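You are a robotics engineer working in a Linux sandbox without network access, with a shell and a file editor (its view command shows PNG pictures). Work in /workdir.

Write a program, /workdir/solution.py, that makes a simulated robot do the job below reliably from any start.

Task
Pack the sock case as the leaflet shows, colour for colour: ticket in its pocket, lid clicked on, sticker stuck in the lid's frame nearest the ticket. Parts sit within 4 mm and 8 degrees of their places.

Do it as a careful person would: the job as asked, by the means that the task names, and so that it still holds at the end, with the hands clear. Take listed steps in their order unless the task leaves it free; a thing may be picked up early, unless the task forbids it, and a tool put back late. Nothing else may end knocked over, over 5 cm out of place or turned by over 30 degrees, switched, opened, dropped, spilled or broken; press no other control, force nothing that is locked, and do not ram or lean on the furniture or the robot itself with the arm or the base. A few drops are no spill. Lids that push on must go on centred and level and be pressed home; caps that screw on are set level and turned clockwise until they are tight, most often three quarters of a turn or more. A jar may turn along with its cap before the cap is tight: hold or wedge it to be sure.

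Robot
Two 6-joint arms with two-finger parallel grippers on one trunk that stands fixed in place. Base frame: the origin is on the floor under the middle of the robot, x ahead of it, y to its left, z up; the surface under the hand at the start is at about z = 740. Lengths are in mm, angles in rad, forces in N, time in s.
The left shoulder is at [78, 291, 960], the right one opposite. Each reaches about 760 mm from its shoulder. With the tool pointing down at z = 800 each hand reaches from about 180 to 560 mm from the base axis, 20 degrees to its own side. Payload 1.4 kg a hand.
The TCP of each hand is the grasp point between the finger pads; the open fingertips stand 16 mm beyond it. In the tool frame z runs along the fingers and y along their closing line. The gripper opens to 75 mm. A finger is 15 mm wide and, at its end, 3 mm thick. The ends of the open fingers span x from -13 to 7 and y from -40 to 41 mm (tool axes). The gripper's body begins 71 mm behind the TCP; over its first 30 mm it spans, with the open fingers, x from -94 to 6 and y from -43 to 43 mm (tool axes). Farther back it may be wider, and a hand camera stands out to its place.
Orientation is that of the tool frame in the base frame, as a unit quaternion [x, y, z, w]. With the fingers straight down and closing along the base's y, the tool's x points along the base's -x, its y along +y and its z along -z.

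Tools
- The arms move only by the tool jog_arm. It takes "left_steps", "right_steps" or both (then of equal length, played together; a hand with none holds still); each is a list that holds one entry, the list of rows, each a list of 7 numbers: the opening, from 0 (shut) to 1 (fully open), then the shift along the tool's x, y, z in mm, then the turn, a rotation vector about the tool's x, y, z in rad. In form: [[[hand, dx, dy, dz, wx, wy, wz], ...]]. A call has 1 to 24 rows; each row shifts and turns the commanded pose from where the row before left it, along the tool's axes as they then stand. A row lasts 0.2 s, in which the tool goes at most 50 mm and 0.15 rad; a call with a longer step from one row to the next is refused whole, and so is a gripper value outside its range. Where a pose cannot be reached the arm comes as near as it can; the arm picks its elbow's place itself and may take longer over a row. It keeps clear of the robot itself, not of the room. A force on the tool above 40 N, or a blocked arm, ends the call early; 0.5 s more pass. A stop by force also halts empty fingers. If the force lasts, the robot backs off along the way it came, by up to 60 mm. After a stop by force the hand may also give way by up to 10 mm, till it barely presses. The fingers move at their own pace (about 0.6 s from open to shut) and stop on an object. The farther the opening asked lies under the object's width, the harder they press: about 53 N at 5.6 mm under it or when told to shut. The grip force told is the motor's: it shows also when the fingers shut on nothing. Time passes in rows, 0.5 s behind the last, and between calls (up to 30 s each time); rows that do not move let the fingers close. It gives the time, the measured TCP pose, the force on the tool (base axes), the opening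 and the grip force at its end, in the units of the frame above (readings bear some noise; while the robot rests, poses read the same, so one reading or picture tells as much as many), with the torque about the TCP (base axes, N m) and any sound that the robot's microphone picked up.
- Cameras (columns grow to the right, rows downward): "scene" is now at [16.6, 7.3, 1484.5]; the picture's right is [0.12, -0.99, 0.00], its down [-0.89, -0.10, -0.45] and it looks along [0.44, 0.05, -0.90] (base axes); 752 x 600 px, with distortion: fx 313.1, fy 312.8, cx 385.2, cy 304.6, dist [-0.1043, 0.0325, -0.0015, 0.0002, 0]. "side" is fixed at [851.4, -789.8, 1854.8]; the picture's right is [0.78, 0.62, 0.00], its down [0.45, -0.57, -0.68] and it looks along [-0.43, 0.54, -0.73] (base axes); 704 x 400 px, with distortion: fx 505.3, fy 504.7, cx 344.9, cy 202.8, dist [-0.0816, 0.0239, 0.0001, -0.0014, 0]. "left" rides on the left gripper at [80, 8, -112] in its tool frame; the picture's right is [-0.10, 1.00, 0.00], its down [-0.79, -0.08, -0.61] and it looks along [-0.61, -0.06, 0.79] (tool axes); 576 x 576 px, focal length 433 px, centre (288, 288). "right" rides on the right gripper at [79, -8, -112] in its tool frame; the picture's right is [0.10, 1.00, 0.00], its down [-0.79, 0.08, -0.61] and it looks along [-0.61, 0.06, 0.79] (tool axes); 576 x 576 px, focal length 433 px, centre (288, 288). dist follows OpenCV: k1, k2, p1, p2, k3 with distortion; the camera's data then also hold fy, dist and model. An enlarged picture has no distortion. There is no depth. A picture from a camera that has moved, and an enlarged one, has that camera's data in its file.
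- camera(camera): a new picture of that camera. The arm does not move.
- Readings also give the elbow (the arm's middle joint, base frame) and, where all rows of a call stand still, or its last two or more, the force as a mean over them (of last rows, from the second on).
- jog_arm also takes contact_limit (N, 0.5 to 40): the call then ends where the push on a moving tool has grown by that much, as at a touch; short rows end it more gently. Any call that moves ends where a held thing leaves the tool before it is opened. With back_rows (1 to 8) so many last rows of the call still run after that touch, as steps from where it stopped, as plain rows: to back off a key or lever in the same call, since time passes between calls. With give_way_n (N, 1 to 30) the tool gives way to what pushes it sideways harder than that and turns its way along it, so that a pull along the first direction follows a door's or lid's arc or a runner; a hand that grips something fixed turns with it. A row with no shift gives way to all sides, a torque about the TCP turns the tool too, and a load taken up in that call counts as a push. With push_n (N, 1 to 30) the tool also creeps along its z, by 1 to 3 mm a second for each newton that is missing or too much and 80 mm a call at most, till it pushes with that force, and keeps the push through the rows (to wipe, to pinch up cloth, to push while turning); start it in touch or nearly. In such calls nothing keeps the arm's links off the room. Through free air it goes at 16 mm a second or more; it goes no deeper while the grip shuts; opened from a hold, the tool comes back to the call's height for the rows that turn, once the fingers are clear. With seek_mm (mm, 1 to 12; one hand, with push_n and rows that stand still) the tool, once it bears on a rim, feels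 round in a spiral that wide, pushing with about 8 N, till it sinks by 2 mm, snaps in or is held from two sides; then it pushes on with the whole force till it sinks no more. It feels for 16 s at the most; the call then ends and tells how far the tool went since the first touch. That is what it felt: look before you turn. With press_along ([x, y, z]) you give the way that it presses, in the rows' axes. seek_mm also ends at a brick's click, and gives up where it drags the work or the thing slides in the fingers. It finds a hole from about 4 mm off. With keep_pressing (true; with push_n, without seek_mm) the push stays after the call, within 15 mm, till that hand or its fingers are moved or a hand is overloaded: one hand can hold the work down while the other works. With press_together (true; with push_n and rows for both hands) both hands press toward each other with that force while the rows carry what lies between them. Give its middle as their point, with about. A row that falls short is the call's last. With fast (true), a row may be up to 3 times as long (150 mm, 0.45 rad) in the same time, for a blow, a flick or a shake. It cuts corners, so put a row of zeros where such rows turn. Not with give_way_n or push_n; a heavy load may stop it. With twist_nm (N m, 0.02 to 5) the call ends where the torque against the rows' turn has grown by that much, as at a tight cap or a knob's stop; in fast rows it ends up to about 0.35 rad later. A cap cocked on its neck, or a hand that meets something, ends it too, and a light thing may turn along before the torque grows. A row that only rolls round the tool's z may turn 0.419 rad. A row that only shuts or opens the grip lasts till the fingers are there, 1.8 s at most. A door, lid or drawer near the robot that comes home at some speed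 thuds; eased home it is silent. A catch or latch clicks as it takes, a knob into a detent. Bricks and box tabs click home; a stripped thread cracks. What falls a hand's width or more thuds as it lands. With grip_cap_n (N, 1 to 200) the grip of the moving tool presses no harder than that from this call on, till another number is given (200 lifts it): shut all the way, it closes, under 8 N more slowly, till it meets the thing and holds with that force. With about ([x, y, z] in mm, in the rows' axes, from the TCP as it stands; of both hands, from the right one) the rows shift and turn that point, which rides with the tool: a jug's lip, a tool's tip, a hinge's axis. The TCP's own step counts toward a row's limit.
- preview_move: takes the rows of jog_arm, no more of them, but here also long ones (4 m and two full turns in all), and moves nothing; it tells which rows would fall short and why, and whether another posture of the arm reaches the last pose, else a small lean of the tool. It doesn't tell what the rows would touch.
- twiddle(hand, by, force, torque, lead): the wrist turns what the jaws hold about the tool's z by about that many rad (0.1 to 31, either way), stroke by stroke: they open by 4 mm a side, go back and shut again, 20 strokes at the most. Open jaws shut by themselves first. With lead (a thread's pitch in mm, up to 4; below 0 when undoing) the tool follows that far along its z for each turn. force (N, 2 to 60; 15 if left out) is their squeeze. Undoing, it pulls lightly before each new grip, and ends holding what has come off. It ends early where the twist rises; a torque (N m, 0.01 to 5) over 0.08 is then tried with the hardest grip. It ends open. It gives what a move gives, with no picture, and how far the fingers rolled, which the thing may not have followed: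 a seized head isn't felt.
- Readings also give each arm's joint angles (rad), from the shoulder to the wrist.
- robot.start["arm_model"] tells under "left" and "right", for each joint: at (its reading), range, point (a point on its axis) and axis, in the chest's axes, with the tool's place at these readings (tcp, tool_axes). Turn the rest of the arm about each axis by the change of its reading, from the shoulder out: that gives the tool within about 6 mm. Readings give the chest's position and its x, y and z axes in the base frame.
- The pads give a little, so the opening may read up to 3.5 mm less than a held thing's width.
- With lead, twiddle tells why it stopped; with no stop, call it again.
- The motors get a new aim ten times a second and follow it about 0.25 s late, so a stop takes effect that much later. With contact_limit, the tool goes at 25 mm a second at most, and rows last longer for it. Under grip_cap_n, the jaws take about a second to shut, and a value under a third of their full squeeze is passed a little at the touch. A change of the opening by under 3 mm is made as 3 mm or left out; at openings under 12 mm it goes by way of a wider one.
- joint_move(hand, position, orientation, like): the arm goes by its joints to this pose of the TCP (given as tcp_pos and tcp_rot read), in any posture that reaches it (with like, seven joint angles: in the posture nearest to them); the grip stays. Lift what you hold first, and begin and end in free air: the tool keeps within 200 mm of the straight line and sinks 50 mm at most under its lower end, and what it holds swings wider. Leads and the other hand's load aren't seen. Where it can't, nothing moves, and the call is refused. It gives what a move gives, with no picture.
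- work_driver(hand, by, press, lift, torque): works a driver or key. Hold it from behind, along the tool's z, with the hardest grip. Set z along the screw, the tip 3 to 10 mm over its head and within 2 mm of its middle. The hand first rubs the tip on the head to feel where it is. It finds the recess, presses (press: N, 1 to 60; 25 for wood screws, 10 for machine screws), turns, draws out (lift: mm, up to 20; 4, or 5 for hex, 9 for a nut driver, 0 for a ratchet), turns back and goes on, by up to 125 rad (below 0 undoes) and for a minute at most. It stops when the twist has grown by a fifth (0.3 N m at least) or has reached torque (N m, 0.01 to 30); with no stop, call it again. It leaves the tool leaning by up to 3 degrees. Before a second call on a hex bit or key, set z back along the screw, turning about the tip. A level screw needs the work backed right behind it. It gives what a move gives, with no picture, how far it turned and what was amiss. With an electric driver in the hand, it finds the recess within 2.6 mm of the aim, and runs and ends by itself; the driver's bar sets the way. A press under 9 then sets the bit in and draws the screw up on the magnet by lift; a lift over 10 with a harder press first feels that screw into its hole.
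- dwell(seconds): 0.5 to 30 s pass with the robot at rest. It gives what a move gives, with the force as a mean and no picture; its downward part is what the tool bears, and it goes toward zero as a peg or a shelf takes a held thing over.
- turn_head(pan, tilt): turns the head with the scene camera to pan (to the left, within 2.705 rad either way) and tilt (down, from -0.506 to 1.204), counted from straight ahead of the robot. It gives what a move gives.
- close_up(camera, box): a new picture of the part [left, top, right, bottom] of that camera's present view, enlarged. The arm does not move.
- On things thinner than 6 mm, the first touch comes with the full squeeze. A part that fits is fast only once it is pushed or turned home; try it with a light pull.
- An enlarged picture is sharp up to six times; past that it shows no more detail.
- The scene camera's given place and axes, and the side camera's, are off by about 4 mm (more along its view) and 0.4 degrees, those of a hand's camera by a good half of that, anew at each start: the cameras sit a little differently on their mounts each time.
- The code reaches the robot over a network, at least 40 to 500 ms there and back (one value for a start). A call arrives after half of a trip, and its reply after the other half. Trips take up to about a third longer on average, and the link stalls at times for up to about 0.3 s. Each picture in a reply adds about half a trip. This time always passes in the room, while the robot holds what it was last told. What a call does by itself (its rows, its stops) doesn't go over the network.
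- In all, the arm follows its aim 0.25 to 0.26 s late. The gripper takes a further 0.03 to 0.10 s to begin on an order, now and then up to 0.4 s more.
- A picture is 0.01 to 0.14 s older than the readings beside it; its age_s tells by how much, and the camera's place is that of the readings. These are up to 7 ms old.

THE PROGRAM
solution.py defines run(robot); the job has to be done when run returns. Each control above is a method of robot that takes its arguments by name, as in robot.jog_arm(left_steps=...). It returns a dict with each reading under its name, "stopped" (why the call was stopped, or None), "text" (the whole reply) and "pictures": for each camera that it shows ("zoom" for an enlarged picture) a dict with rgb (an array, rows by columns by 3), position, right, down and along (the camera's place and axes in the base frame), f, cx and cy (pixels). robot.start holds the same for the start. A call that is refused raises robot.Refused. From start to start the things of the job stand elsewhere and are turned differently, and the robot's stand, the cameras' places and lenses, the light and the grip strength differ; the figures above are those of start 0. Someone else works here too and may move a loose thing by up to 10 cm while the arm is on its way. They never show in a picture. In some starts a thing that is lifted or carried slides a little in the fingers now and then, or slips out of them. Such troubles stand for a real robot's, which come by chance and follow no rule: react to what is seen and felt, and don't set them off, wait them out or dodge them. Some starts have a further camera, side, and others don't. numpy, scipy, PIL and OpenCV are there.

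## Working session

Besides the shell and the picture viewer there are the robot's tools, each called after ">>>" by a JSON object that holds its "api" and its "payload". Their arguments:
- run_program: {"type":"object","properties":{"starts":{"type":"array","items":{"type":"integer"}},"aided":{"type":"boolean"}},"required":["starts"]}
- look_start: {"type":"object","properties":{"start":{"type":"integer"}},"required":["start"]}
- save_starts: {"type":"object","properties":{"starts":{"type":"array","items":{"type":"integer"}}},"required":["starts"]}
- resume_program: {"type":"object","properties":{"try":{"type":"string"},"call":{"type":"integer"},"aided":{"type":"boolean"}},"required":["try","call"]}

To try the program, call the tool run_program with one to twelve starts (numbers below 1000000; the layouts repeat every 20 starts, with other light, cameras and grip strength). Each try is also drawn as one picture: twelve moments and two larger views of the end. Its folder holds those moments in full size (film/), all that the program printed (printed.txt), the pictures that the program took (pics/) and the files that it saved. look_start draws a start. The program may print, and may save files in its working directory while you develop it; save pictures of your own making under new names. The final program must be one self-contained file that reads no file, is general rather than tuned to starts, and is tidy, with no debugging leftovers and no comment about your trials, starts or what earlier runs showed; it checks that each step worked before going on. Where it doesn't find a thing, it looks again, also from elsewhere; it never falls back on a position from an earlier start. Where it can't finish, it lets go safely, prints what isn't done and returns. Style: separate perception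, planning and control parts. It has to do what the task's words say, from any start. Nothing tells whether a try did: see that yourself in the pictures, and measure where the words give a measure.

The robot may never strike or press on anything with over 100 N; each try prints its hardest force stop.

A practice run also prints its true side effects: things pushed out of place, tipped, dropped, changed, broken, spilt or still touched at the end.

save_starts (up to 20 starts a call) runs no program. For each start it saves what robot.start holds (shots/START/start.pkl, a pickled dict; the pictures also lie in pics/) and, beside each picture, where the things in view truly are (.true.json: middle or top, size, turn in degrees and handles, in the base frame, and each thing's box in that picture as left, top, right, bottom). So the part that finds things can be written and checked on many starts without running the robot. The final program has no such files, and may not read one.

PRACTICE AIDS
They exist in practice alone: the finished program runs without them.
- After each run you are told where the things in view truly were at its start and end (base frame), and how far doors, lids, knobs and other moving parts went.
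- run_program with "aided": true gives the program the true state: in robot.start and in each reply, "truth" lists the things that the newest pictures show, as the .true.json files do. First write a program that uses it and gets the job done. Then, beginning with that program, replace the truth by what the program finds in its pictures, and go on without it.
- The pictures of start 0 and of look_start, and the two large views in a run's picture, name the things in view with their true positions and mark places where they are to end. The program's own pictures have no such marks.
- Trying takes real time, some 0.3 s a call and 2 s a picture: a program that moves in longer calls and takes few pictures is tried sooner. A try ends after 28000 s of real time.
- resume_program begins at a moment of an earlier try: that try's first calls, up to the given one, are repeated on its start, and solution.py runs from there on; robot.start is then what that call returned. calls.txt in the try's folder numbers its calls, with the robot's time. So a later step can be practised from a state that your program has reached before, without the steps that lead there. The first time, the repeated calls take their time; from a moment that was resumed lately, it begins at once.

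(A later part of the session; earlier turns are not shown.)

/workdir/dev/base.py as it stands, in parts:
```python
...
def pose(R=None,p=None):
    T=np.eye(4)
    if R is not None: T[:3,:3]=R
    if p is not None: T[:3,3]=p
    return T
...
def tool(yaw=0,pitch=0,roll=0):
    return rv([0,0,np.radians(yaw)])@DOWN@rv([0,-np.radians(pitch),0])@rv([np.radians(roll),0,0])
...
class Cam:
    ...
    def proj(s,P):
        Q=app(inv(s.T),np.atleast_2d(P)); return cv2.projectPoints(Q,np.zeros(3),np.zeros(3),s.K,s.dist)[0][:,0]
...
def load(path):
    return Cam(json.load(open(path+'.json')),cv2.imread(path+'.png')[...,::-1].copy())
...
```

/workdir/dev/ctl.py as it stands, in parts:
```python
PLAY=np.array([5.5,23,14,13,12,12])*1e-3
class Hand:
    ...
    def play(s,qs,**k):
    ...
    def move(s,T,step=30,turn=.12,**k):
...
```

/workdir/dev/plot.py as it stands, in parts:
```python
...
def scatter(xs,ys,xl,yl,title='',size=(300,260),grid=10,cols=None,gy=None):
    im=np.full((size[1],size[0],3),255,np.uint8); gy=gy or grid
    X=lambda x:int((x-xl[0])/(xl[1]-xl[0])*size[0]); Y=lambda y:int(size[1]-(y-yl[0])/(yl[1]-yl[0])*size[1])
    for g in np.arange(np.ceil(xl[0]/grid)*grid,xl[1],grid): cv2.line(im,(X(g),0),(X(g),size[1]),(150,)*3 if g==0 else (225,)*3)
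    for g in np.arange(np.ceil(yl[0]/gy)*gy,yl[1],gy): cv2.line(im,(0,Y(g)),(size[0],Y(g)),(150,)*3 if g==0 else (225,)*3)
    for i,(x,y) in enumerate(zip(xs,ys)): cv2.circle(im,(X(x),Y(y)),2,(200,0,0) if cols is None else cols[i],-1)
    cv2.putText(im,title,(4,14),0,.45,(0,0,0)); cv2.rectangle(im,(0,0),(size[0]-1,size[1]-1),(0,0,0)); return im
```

>>> {"api": "run_program", "payload": {"starts": [0]}}

```text
start 0: the program ran to its end; ended at 337 s after 85 calls; force stops 0; side effects: none; picture: runs/009_start0/film.png
truly, at the start (base frame, mm): long divider middle [346.0, -310.0, 774.0], turned -90.0 degrees; long divider middle [321.0, -310.0, 774.0], turned -90.0 degrees; short divider middle [296.0, -310.0, 774.0], turned -90.0 degrees; short divider middle [271.0, -310.0, 774.0], turned -90.0 degrees; short divider middle [246.0, -310.0, 774.0], turned -90.0 degrees; pink ticket middle [221.0, -310.0, 786.0], turned -90.0 degrees; teal rolled face cloth middle [297.0, 288.0, 782.0], turned -4.0 degrees; white rolled face cloth middle [447.0, 164.0, 782.0], turned -164.0 degrees; white rolled face cloth middle [499.0, 368.0, 782.0], turned 179.0 degrees; teal rolled face cloth middle [321.0, 367.0, 782.0], turned -179.0 degrees; red sock roll middle [415.0, 246.0, 782.0], turned 98.0 degrees; yellow sock roll middle [540.0, 285.0, 782.0], turned 10.0 degrees; red sock roll middle [415.0, 410.0, 782.0], turned -168.0 degrees; yellow sock roll middle [415.0, 328.0, 782.0], turned -121.0 degrees; black sock roll middle [258.0, 81.0, 782.0], turned 27.0 degrees; black sock roll middle [302.0, 176.0, 782.0], turned -7.0 degrees
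truly, at the end (base frame, mm): long divider middle [346.0, -310.0, 774.0], turned -90.0 degrees; long divider middle [321.0, -310.0, 774.0], turned -90.0 degrees; short divider middle [296.0, -310.0, 774.0], turned -90.0 degrees; short divider middle [271.0, -310.0, 774.0], turned -90.0 degrees; short divider middle [246.0, -310.0, 774.0], turned -90.0 degrees; pink ticket middle [221.0, -310.0, 786.0], turned -90.0 degrees; teal rolled face cloth middle [297.0, 288.0, 782.0], turned -4.0 degrees; white rolled face cloth middle [447.0, 164.0, 782.0], turned -164.0 degrees; white rolled face cloth middle [499.0, 368.0, 782.0], turned 179.0 degrees; teal rolled face cloth middle [321.0, 367.0, 782.0], turned -179.0 degrees; red sock roll middle [415.0, 246.0, 782.0], turned 98.0 degrees; yellow sock roll middle [540.0, 285.0, 782.0], turned 10.0 degrees; red sock roll middle [415.0, 410.0, 782.0], turned -168.0 degrees; yellow sock roll middle [415.0, 328.0, 782.0], turned -121.0 degrees; black sock roll middle [258.0, 81.0, 782.0], turned 27.0 degrees; black sock roll middle [302.0, 176.0, 782.0], turned -7.0 degrees
amp 1.2 8 time 2.9333333333333336 1
[[-1.4 -3.3 -1.5 -1.4 -1.7 -1.6 -0.9 -1.9 -0.7 -0.8 -0.4  0. ]
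 [-0.5 -0.4 -0.1  0.3 -0.8 -0.5 -0.2 -0.5 -0.2  0.4  1.1  1.4]
 [-1.2 -3.1 -2.5 -0.3 -1.6  0.6  2.2  0.7  1.5  0.2  1.8  0.3]]
mean [-1.31  0.01 -0.11 -0.16  0.12 -0.08  2.06 -2.    3.48  0.72  2.04  3.31]
std  [0.82 0.64 1.6  0.12 0.2  0.05 0.87 2.26 4.81 3.85 0.25 0.07]
amp 1.5 8 time 4.325 2
[[-0.1 -0.8 -1.1 -0.2 -3.  -3.7 -1.4 -2.5 -2.2 -0.4 -3.2  0.4]
 [ 0.8 -0.  -0.8  0.5 -0.7 -1.3 -0.1 -0.7 -0.6 -1.  -0.8  0.9]
 [-2.3 -3.  -2.8 -0.9 -3.1 -3.5 -1.5 -1.3 -2.6 -1.5 -5.1 -0.2]]
mean [-1.52 -0.31 -2.32 -0.15  0.25  0.12  1.1   0.31  8.34 -3.32 -0.06 -1.02]
std  [1.31 0.71 1.27 0.16 0.21 0.11 1.09 2.45 6.05 3.56 1.14 1.87]
amp 1.8 8 time 4.541666666666667 2
[[-1.4  0.7 -2.1 -1.9 -1.1 -0.3 -1.6 -1.  -2.6 -0.2 -1.1 -2.3]
 [ 0.5  0.7 -1.8 -1.2 -1.6  0.2  0.1  0.3 -0.8  1.1 -0.5 -1.3]
 [-1.1 -0.5 -2.9 -3.9 -3.8 -2.2 -3.3 -0.3 -1.4 -0.7 -1.1 -1.7]]
mean [-1.25 -0.36 -1.9   0.04  0.42  0.19 -0.98  2.48  3.14  1.53 -4.91 -3.57]
std  [0.91 0.93 1.23 0.18 0.19 0.09 1.64 2.73 5.63 3.9  2.2  1.81]
amp 2.1 8 time 4.541666666666667 2
[[-0.1 -1.4  1.3  0.9 -3.3 -1.3 -3.1 -2.6 -1.4 -3.  -2.2 -0.2]
 [ 0.8 -1.   0.5  0.5 -1.   0.1 -1.2 -0.6 -0.5 -1.6 -0.3 -0.4]
 [ 1.4  1.8  1.   3.2  0.3 -0.4 -0.4  1.1  0.  -2.2 -0.5  3. ]]
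mean [-1.38 -0.38  0.7   0.32  0.15  0.21 -1.64 -6.3   8.03 -0.97 -7.07 -4.39]
std  [1.49 0.72 1.49 0.15 0.25 0.06 0.92 2.75 7.47 4.55 0.91 1.12]
amp 1.5 16 time 8.475 2
[[-1.1  0.  -2.6 -3.4 -2.  -1.6 -0.6 -2.8 -1.9 -1.1 -3.6 -1.8]
 [-0.7 -1.1 -2.5 -3.2 -2.  -2.  -1.8 -2.2 -2.1 -1.1 -1.8 -1.9]
 [ 0.8  0.9 -5.5 -3.6 -1.4 -1.4  0.6 -1.  -1.5 -0.8 -4.2 -2.2]]
mean [-1.87 -1.88 -1.6  -0.06  0.48  0.17 -2.85 -1.5   8.38  2.44 -4.26 -5.36]
std  [1.05 0.64 1.91 0.16 0.27 0.08 1.   2.45 5.17 3.42 1.09 1.42]
amp 1.8 4 time 2.9083333333333363 2
[[-1.8 -0.7 -0.9 -3.4 -0.9 -2.2 -0.8 -0.3 -1.5 -1.6 -1.6 -0.9]
 [-0.4 -0.8 -1.  -2.  -1.4 -1.7 -1.4 -0.7 -1.3 -1.7 -1.4 -0.2]
 [-1.6 -2.2 -0.8 -2.8 -1.  -2.3  1.   0.  -0.6 -2.6 -0.7 -0.3]]
mean [-1.38 -1.15 -1.14  0.29  0.44  0.26 -3.9  -1.85  7.67  0.43 -9.54 -7.23]
std  [0.8  0.52 1.11 0.18 0.17 0.06 1.35 2.72 4.37 2.82 2.52 2.07]
```

```bash
cd /workdir; cat runs/009_start0/printed.txt | head -14
```

```text
amp 1.2 8 time 2.9333333333333336 1
[[-1.4 -3.3 -1.5 -1.4 -1.7 -1.6 -0.9 -1.9 -0.7 -0.8 -0.4  0. ]
 [-0.5 -0.4 -0.1  0.3 -0.8 -0.5 -0.2 -0.5 -0.2  0.4  1.1  1.4]
 [-1.2 -3.1 -2.5 -0.3 -1.6  0.6  2.2  0.7  1.5  0.2  1.8  0.3]]
mean [-1.31  0.01 -0.11 -0.16  0.12 -0.08  2.06 -2.    3.48  0.72  2.04  3.31]
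std  [0.82 0.64 1.6  0.12 0.2  0.05 0.87 2.26 4.81 3.85 0.25 0.07]
amp 1.5 8 time 4.325 2
[[-0.1 -0.8 -1.1 -0.2 -3.  -3.7 -1.4 -2.5 -2.2 -0.4 -3.2  0.4]
 [ 0.8 -0.  -0.8  0.5 -0.7 -1.3 -0.1 -0.7 -0.6 -1.  -0.8  0.9]
 [-2.3 -3.  -2.8 -0.9 -3.1 -3.5 -1.5 -1.3 -2.6 -1.5 -5.1 -0.2]]
mean [-1.52 -0.31 -2.32 -0.15  0.25  0.12  1.1   0.31  8.34 -3.32 -0.06 -1.02]
std  [1.31 0.71 1.27 0.16 0.21 0.11 1.09 2.45 6.05 3.56 1.14 1.87]
amp 1.8 8 time 4.541666666666667 2
[[-1.4  0.7 -2.1 -1.9 -1.1 -0.3 -1.6 -1.  -2.6 -0.2 -1.1 -2.3]
```

```bash
cd /workdir/dev; cat > e7.py <<'E'
def run(robot):
    R=Hand(robot,'right')
    T=pose(tool(90,20),[450,-60,900])
    R.move(T); q0=R.q.copy(); log=[]
    def sweep(vals,n):
        for v in vals:
            R.play([q0+v]*n); log.append(np.r_[v,R.q-q0,R.r['time_s'],R.F])
    up=np.arange(0,30)[:,None]*.002
    for k in range(2):
        sweep(up+PLAY*.9,1+2*k); sweep(up[::-1]-PLAY*.9,1+2*k)
    sweep(up+PLAY*.9,1)
    np.save('log.npy',np.array(log))
E
cat base.py ctl.py e7.py > ../solution.py; cat plot.py
```

```text
import numpy as np, cv2
def scatter(xs,ys,xl,yl,title='',size=(300,260),grid=10,cols=None,gy=None):
    im=np.full((size[1],size[0],3),255,np.uint8); gy=gy or grid
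    X=lambda x:int((x-xl[0])/(xl[1]-xl[0])*size[0]); Y=lambda y:int(size[1]-(y-yl[0])/(yl[1]-yl[0])*size[1])
    for g in np.arange(np.ceil(xl[0]/grid)*grid,xl[1],grid): cv2.line(im,(X(g),0),(X(g),size[1]),(150,)*3 if g==0 else (225,)*3)
    for g in np.arange(np.ceil(yl[0]/gy)*gy,yl[1],gy): cv2.line(im,(0,Y(g)),(size[0],Y(g)),(150,)*3 if g==0 else (225,)*3)
    for i,(x,y) in enumerate(zip(xs,ys)): cv2.circle(im,(X(x),Y(y)),2,(200,0,0) if cols is None else cols[i],-1)
    cv2.putText(im,title,(4,14),0,.45,(0,0,0)); cv2.rectangle(im,(0,0),(size[0]-1,size[1]-1),(0,0,0)); return im
```

>>> {"api": "run_program", "payload": {"starts": [0]}}

```text
start 0: the program ran to its end; ended at 198 s after 151 calls; force stops 0; side effects: none; picture: runs/010_start0/film.png
truly, at the start (base frame, mm): long divider middle [346.0, -310.0, 774.0], turned -90.0 degrees; long divider middle [321.0, -310.0, 774.0], turned -90.0 degrees; short divider middle [296.0, -310.0, 774.0], turned -90.0 degrees; short divider middle [271.0, -310.0, 774.0], turned -90.0 degrees; short divider middle [246.0, -310.0, 774.0], turned -90.0 degrees; pink ticket middle [221.0, -310.0, 786.0], turned -90.0 degrees; teal rolled face cloth middle [297.0, 288.0, 782.0], turned -4.0 degrees; white rolled face cloth middle [447.0, 164.0, 782.0], turned -164.0 degrees; white rolled face cloth middle [499.0, 368.0, 782.0], turned 179.0 degrees; teal rolled face cloth middle [321.0, 367.0, 782.0], turned -179.0 degrees; red sock roll middle [415.0, 246.0, 782.0], turned 98.0 degrees; yellow sock roll middle [540.0, 285.0, 782.0], turned 10.0 degrees; red sock roll middle [415.0, 410.0, 782.0], turned -168.0 degrees; yellow sock roll middle [415.0, 328.0, 782.0], turned -121.0 degrees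; black sock roll middle [258.0, 81.0, 782.0], turned 27.0 degrees; black sock roll middle [302.0, 176.0, 782.0], turned -7.0 degrees
truly, at the end (base frame, mm): long divider middle [346.0, -310.0, 774.0], turned -90.0 degrees; long divider middle [321.0, -310.0, 774.0], turned -90.0 degrees; short divider middle [296.0, -310.0, 774.0], turned -90.0 degrees; short divider middle [271.0, -310.0, 774.0], turned -90.0 degrees; short divider middle [246.0, -310.0, 774.0], turned -90.0 degrees; pink ticket middle [221.0, -310.0, 786.0], turned -90.0 degrees; teal rolled face cloth middle [297.0, 288.0, 782.0], turned -4.0 degrees; white rolled face cloth middle [447.0, 164.0, 782.0], turned -164.0 degrees; white rolled face cloth middle [499.0, 368.0, 782.0], turned 179.0 degrees; teal rolled face cloth middle [321.0, 367.0, 782.0], turned -179.0 degrees; red sock roll middle [415.0, 246.0, 782.0], turned 98.0 degrees; yellow sock roll middle [540.0, 285.0, 782.0], turned 10.0 degrees; red sock roll middle [415.0, 410.0, 782.0], turned -168.0 degrees; yellow sock roll middle [415.0, 328.0, 782.0], turned -121.0 degrees; black sock roll middle [258.0, 81.0, 782.0], turned 27.0 degrees; black sock roll middle [302.0, 176.0, 782.0], turned -7.0 degrees
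```

```bash
cd /workdir/dev; cat > p1.py <<'E'
from plot import *
L=np.load('../runs/010_start0/log.npy'); C=[(255,0,0),(0,0,255),(0,170,0),(200,0,200),(0,0,0)]
cols=[C[i//30] for i in range(len(L))]
ims=[scatter(L[:,j]*1e3,L[:,6+j]*1e3,(-25,85),(-15,75),'j%d'%(j+1),(480,400),cols=cols) for j in range(6)]
cv2.imwrite('../view/a.png',np.vstack([np.hstack(ims[:3]),np.hstack(ims[3:])]))
E
python3 p1.py
```

```text
(no output)
```

View /workdir/view/a.png

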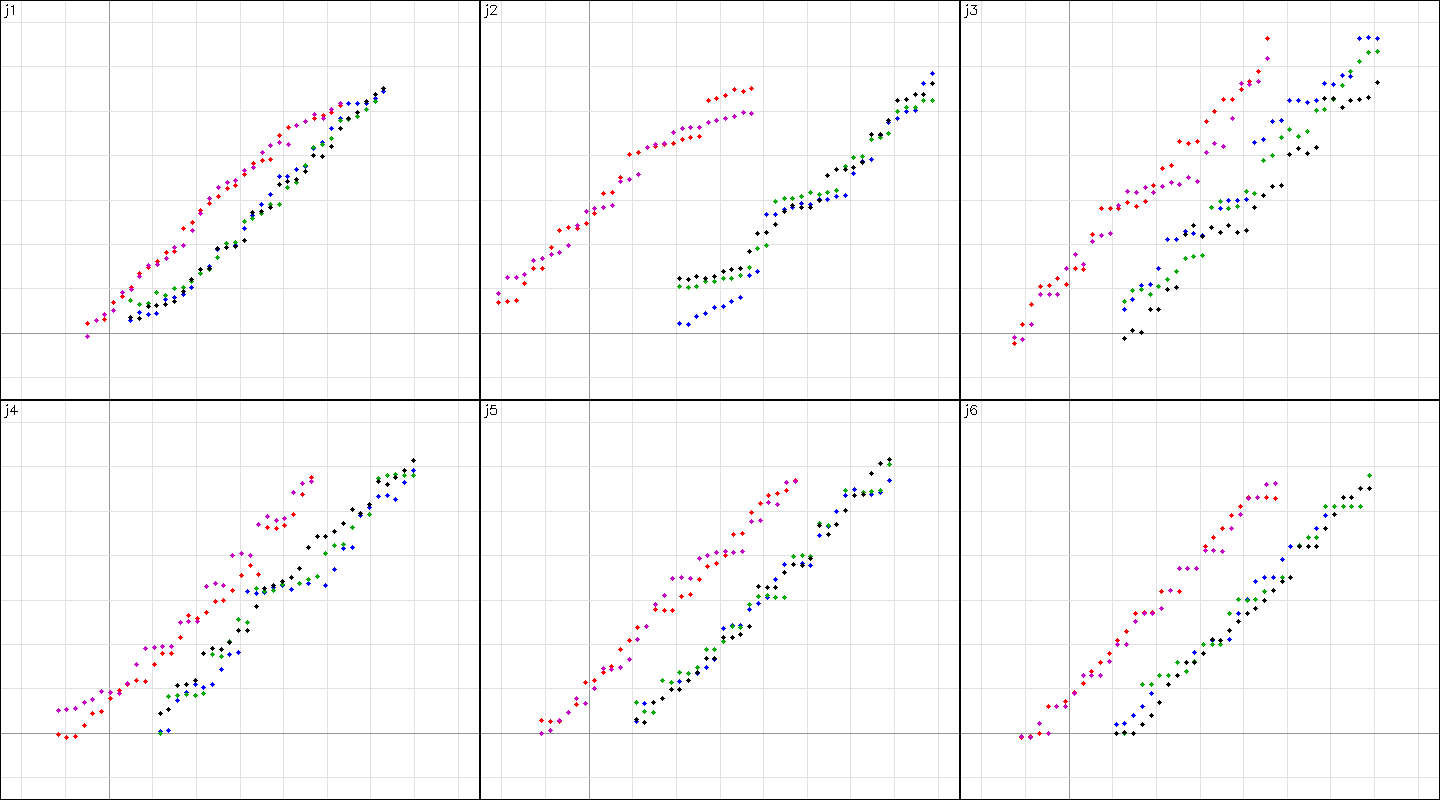

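```bash
cd /workdir/dev; cat > e8.py <<'E'
def run(robot):
    L=Hand(robot,'left');R=Hand(robot,'right'); log=[]
    tr=robot.start['truth']; print(type(tr), str(tr)[:200])
    import re
    things=tr if isinstance(tr,list) else tr['things']
    m=[t for t in things if 'long' in str(t)][0]['middle']; d=np.array([m[0]-346,m[1]+310,0]); d=np.round(d/50)*50
    case=np.array([457,-11,790])+d
    L.move(pose(tool(20),[280,480,980])); R.move(pose(tool(-20),[280,-470,980]))
    full=robot.camera(camera='scene')['pictures']['scene']; S=Cam(full)
    def zoom(P):
        uv=S.proj(P); return robot.close_up(camera='scene',box=[float(v) for v in (*np.maximum(uv.min(0),0),*np.minimum(uv.max(0),[752,600]))])['pictures']['zoom']
    def around(c,hx,hy): return zoom([np.add(c,[a*hx,b*hy,z]) for a in (-1,1) for b in (-1,1) for z in (-40,25)])
    sc=dict(full=full,wide=around([450,-30,790],330,560),case=around(case,130,150),rolls=around(case+[0,290,0],250,220),rack=around(case+[-170,-300,0],100,130),lid=around(case+[5,-310,0],110,140),sticker=around(case+[-180,-20,0],60,80),leaflet=around(case+[230,-200,130],130,230))
    def view(H,tg,yaw,pitch,dist):
        Rm=tool(yaw,pitch); cam=tg-Rm@np.array([-.375,0,.927])*dist; T=pose(Rm,cam-Rm@[80,0,-112])
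        if T[2,3]<860 or H.move(T) is None: return
        p=robot.camera(camera=H.side)['pictures'][H.side]
        log.append(dict(side=H.side,q=H.q,r={k:v for k,v in H.r.items() if k not in('truth','pictures')},pic=p))
    for H,sg in ((R,1),(L,-1)):
        az=np.degrees(np.arctan2(case[1]+300*sg,case[0]-60))
        view(H,case,az,22,330); view(H,case,0,25,300); view(H,case,sg*85,28,300); view(H,case-[50,0,0],az,12,230)
        if sg==1: view(H,case+[-160,-300,0],70,5,230)
        else: view(H,case+[-50,280,0],0,10,260)
        H.move(pose(tool(-20*sg),[280,-475*sg,980]))
    pickle.dump(({k:v for k,v in robot.start.items() if k!='pictures'}|{'pictures':{k:robot.start['pictures'][k] for k in ('left','right')}},d,sc,log),open('log.pkl','wb'))
E
cat base.py ctl.py e8.py > ../solution.py; head -c 700 ../shots/0/pics/*scene.true.json
```

```text
{"time_s": 0.0, "things": [{"name": "long divider", "centre": [346.0, -310.0, 774.0], "size": [228.0, 2.0, 42.0], "yaw": -90.0, "tilt": 0, "foot_top_z": [753.0, 795.0], "box": [478, 317, 572, 334]}, {"name": "long divider", "centre": [321.0, -310.0, 774.0], "size": [228.0, 2.0, 42.0], "yaw": -90.0, "tilt": 0, "foot_top_z": [753.0, 795.0], "box": [478, 327, 573, 344]}, {"name": "short divider", "centre": [296.0, -310.0, 774.0], "size": [169.0, 2.0, 42.0], "yaw": -90.0, "tilt": 0, "foot_top_z": [753.0, 795.0], "box": [490, 338, 563, 352]}, {"name": "short divider", "centre": [271.0, -310.0, 774.0], "size": [169.0, 2.0, 42.0], "yaw": -90.0, "tilt": 0, "foot_top_z": [753.0, 795.0], "box": [490, 
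```

```bash
cd /workdir/dev; sed -i "s/\['middle'\]/['centre']/" e8.py; cat base.py ctl.py e8.py > ../solution.py
```

```text
(no output)
```

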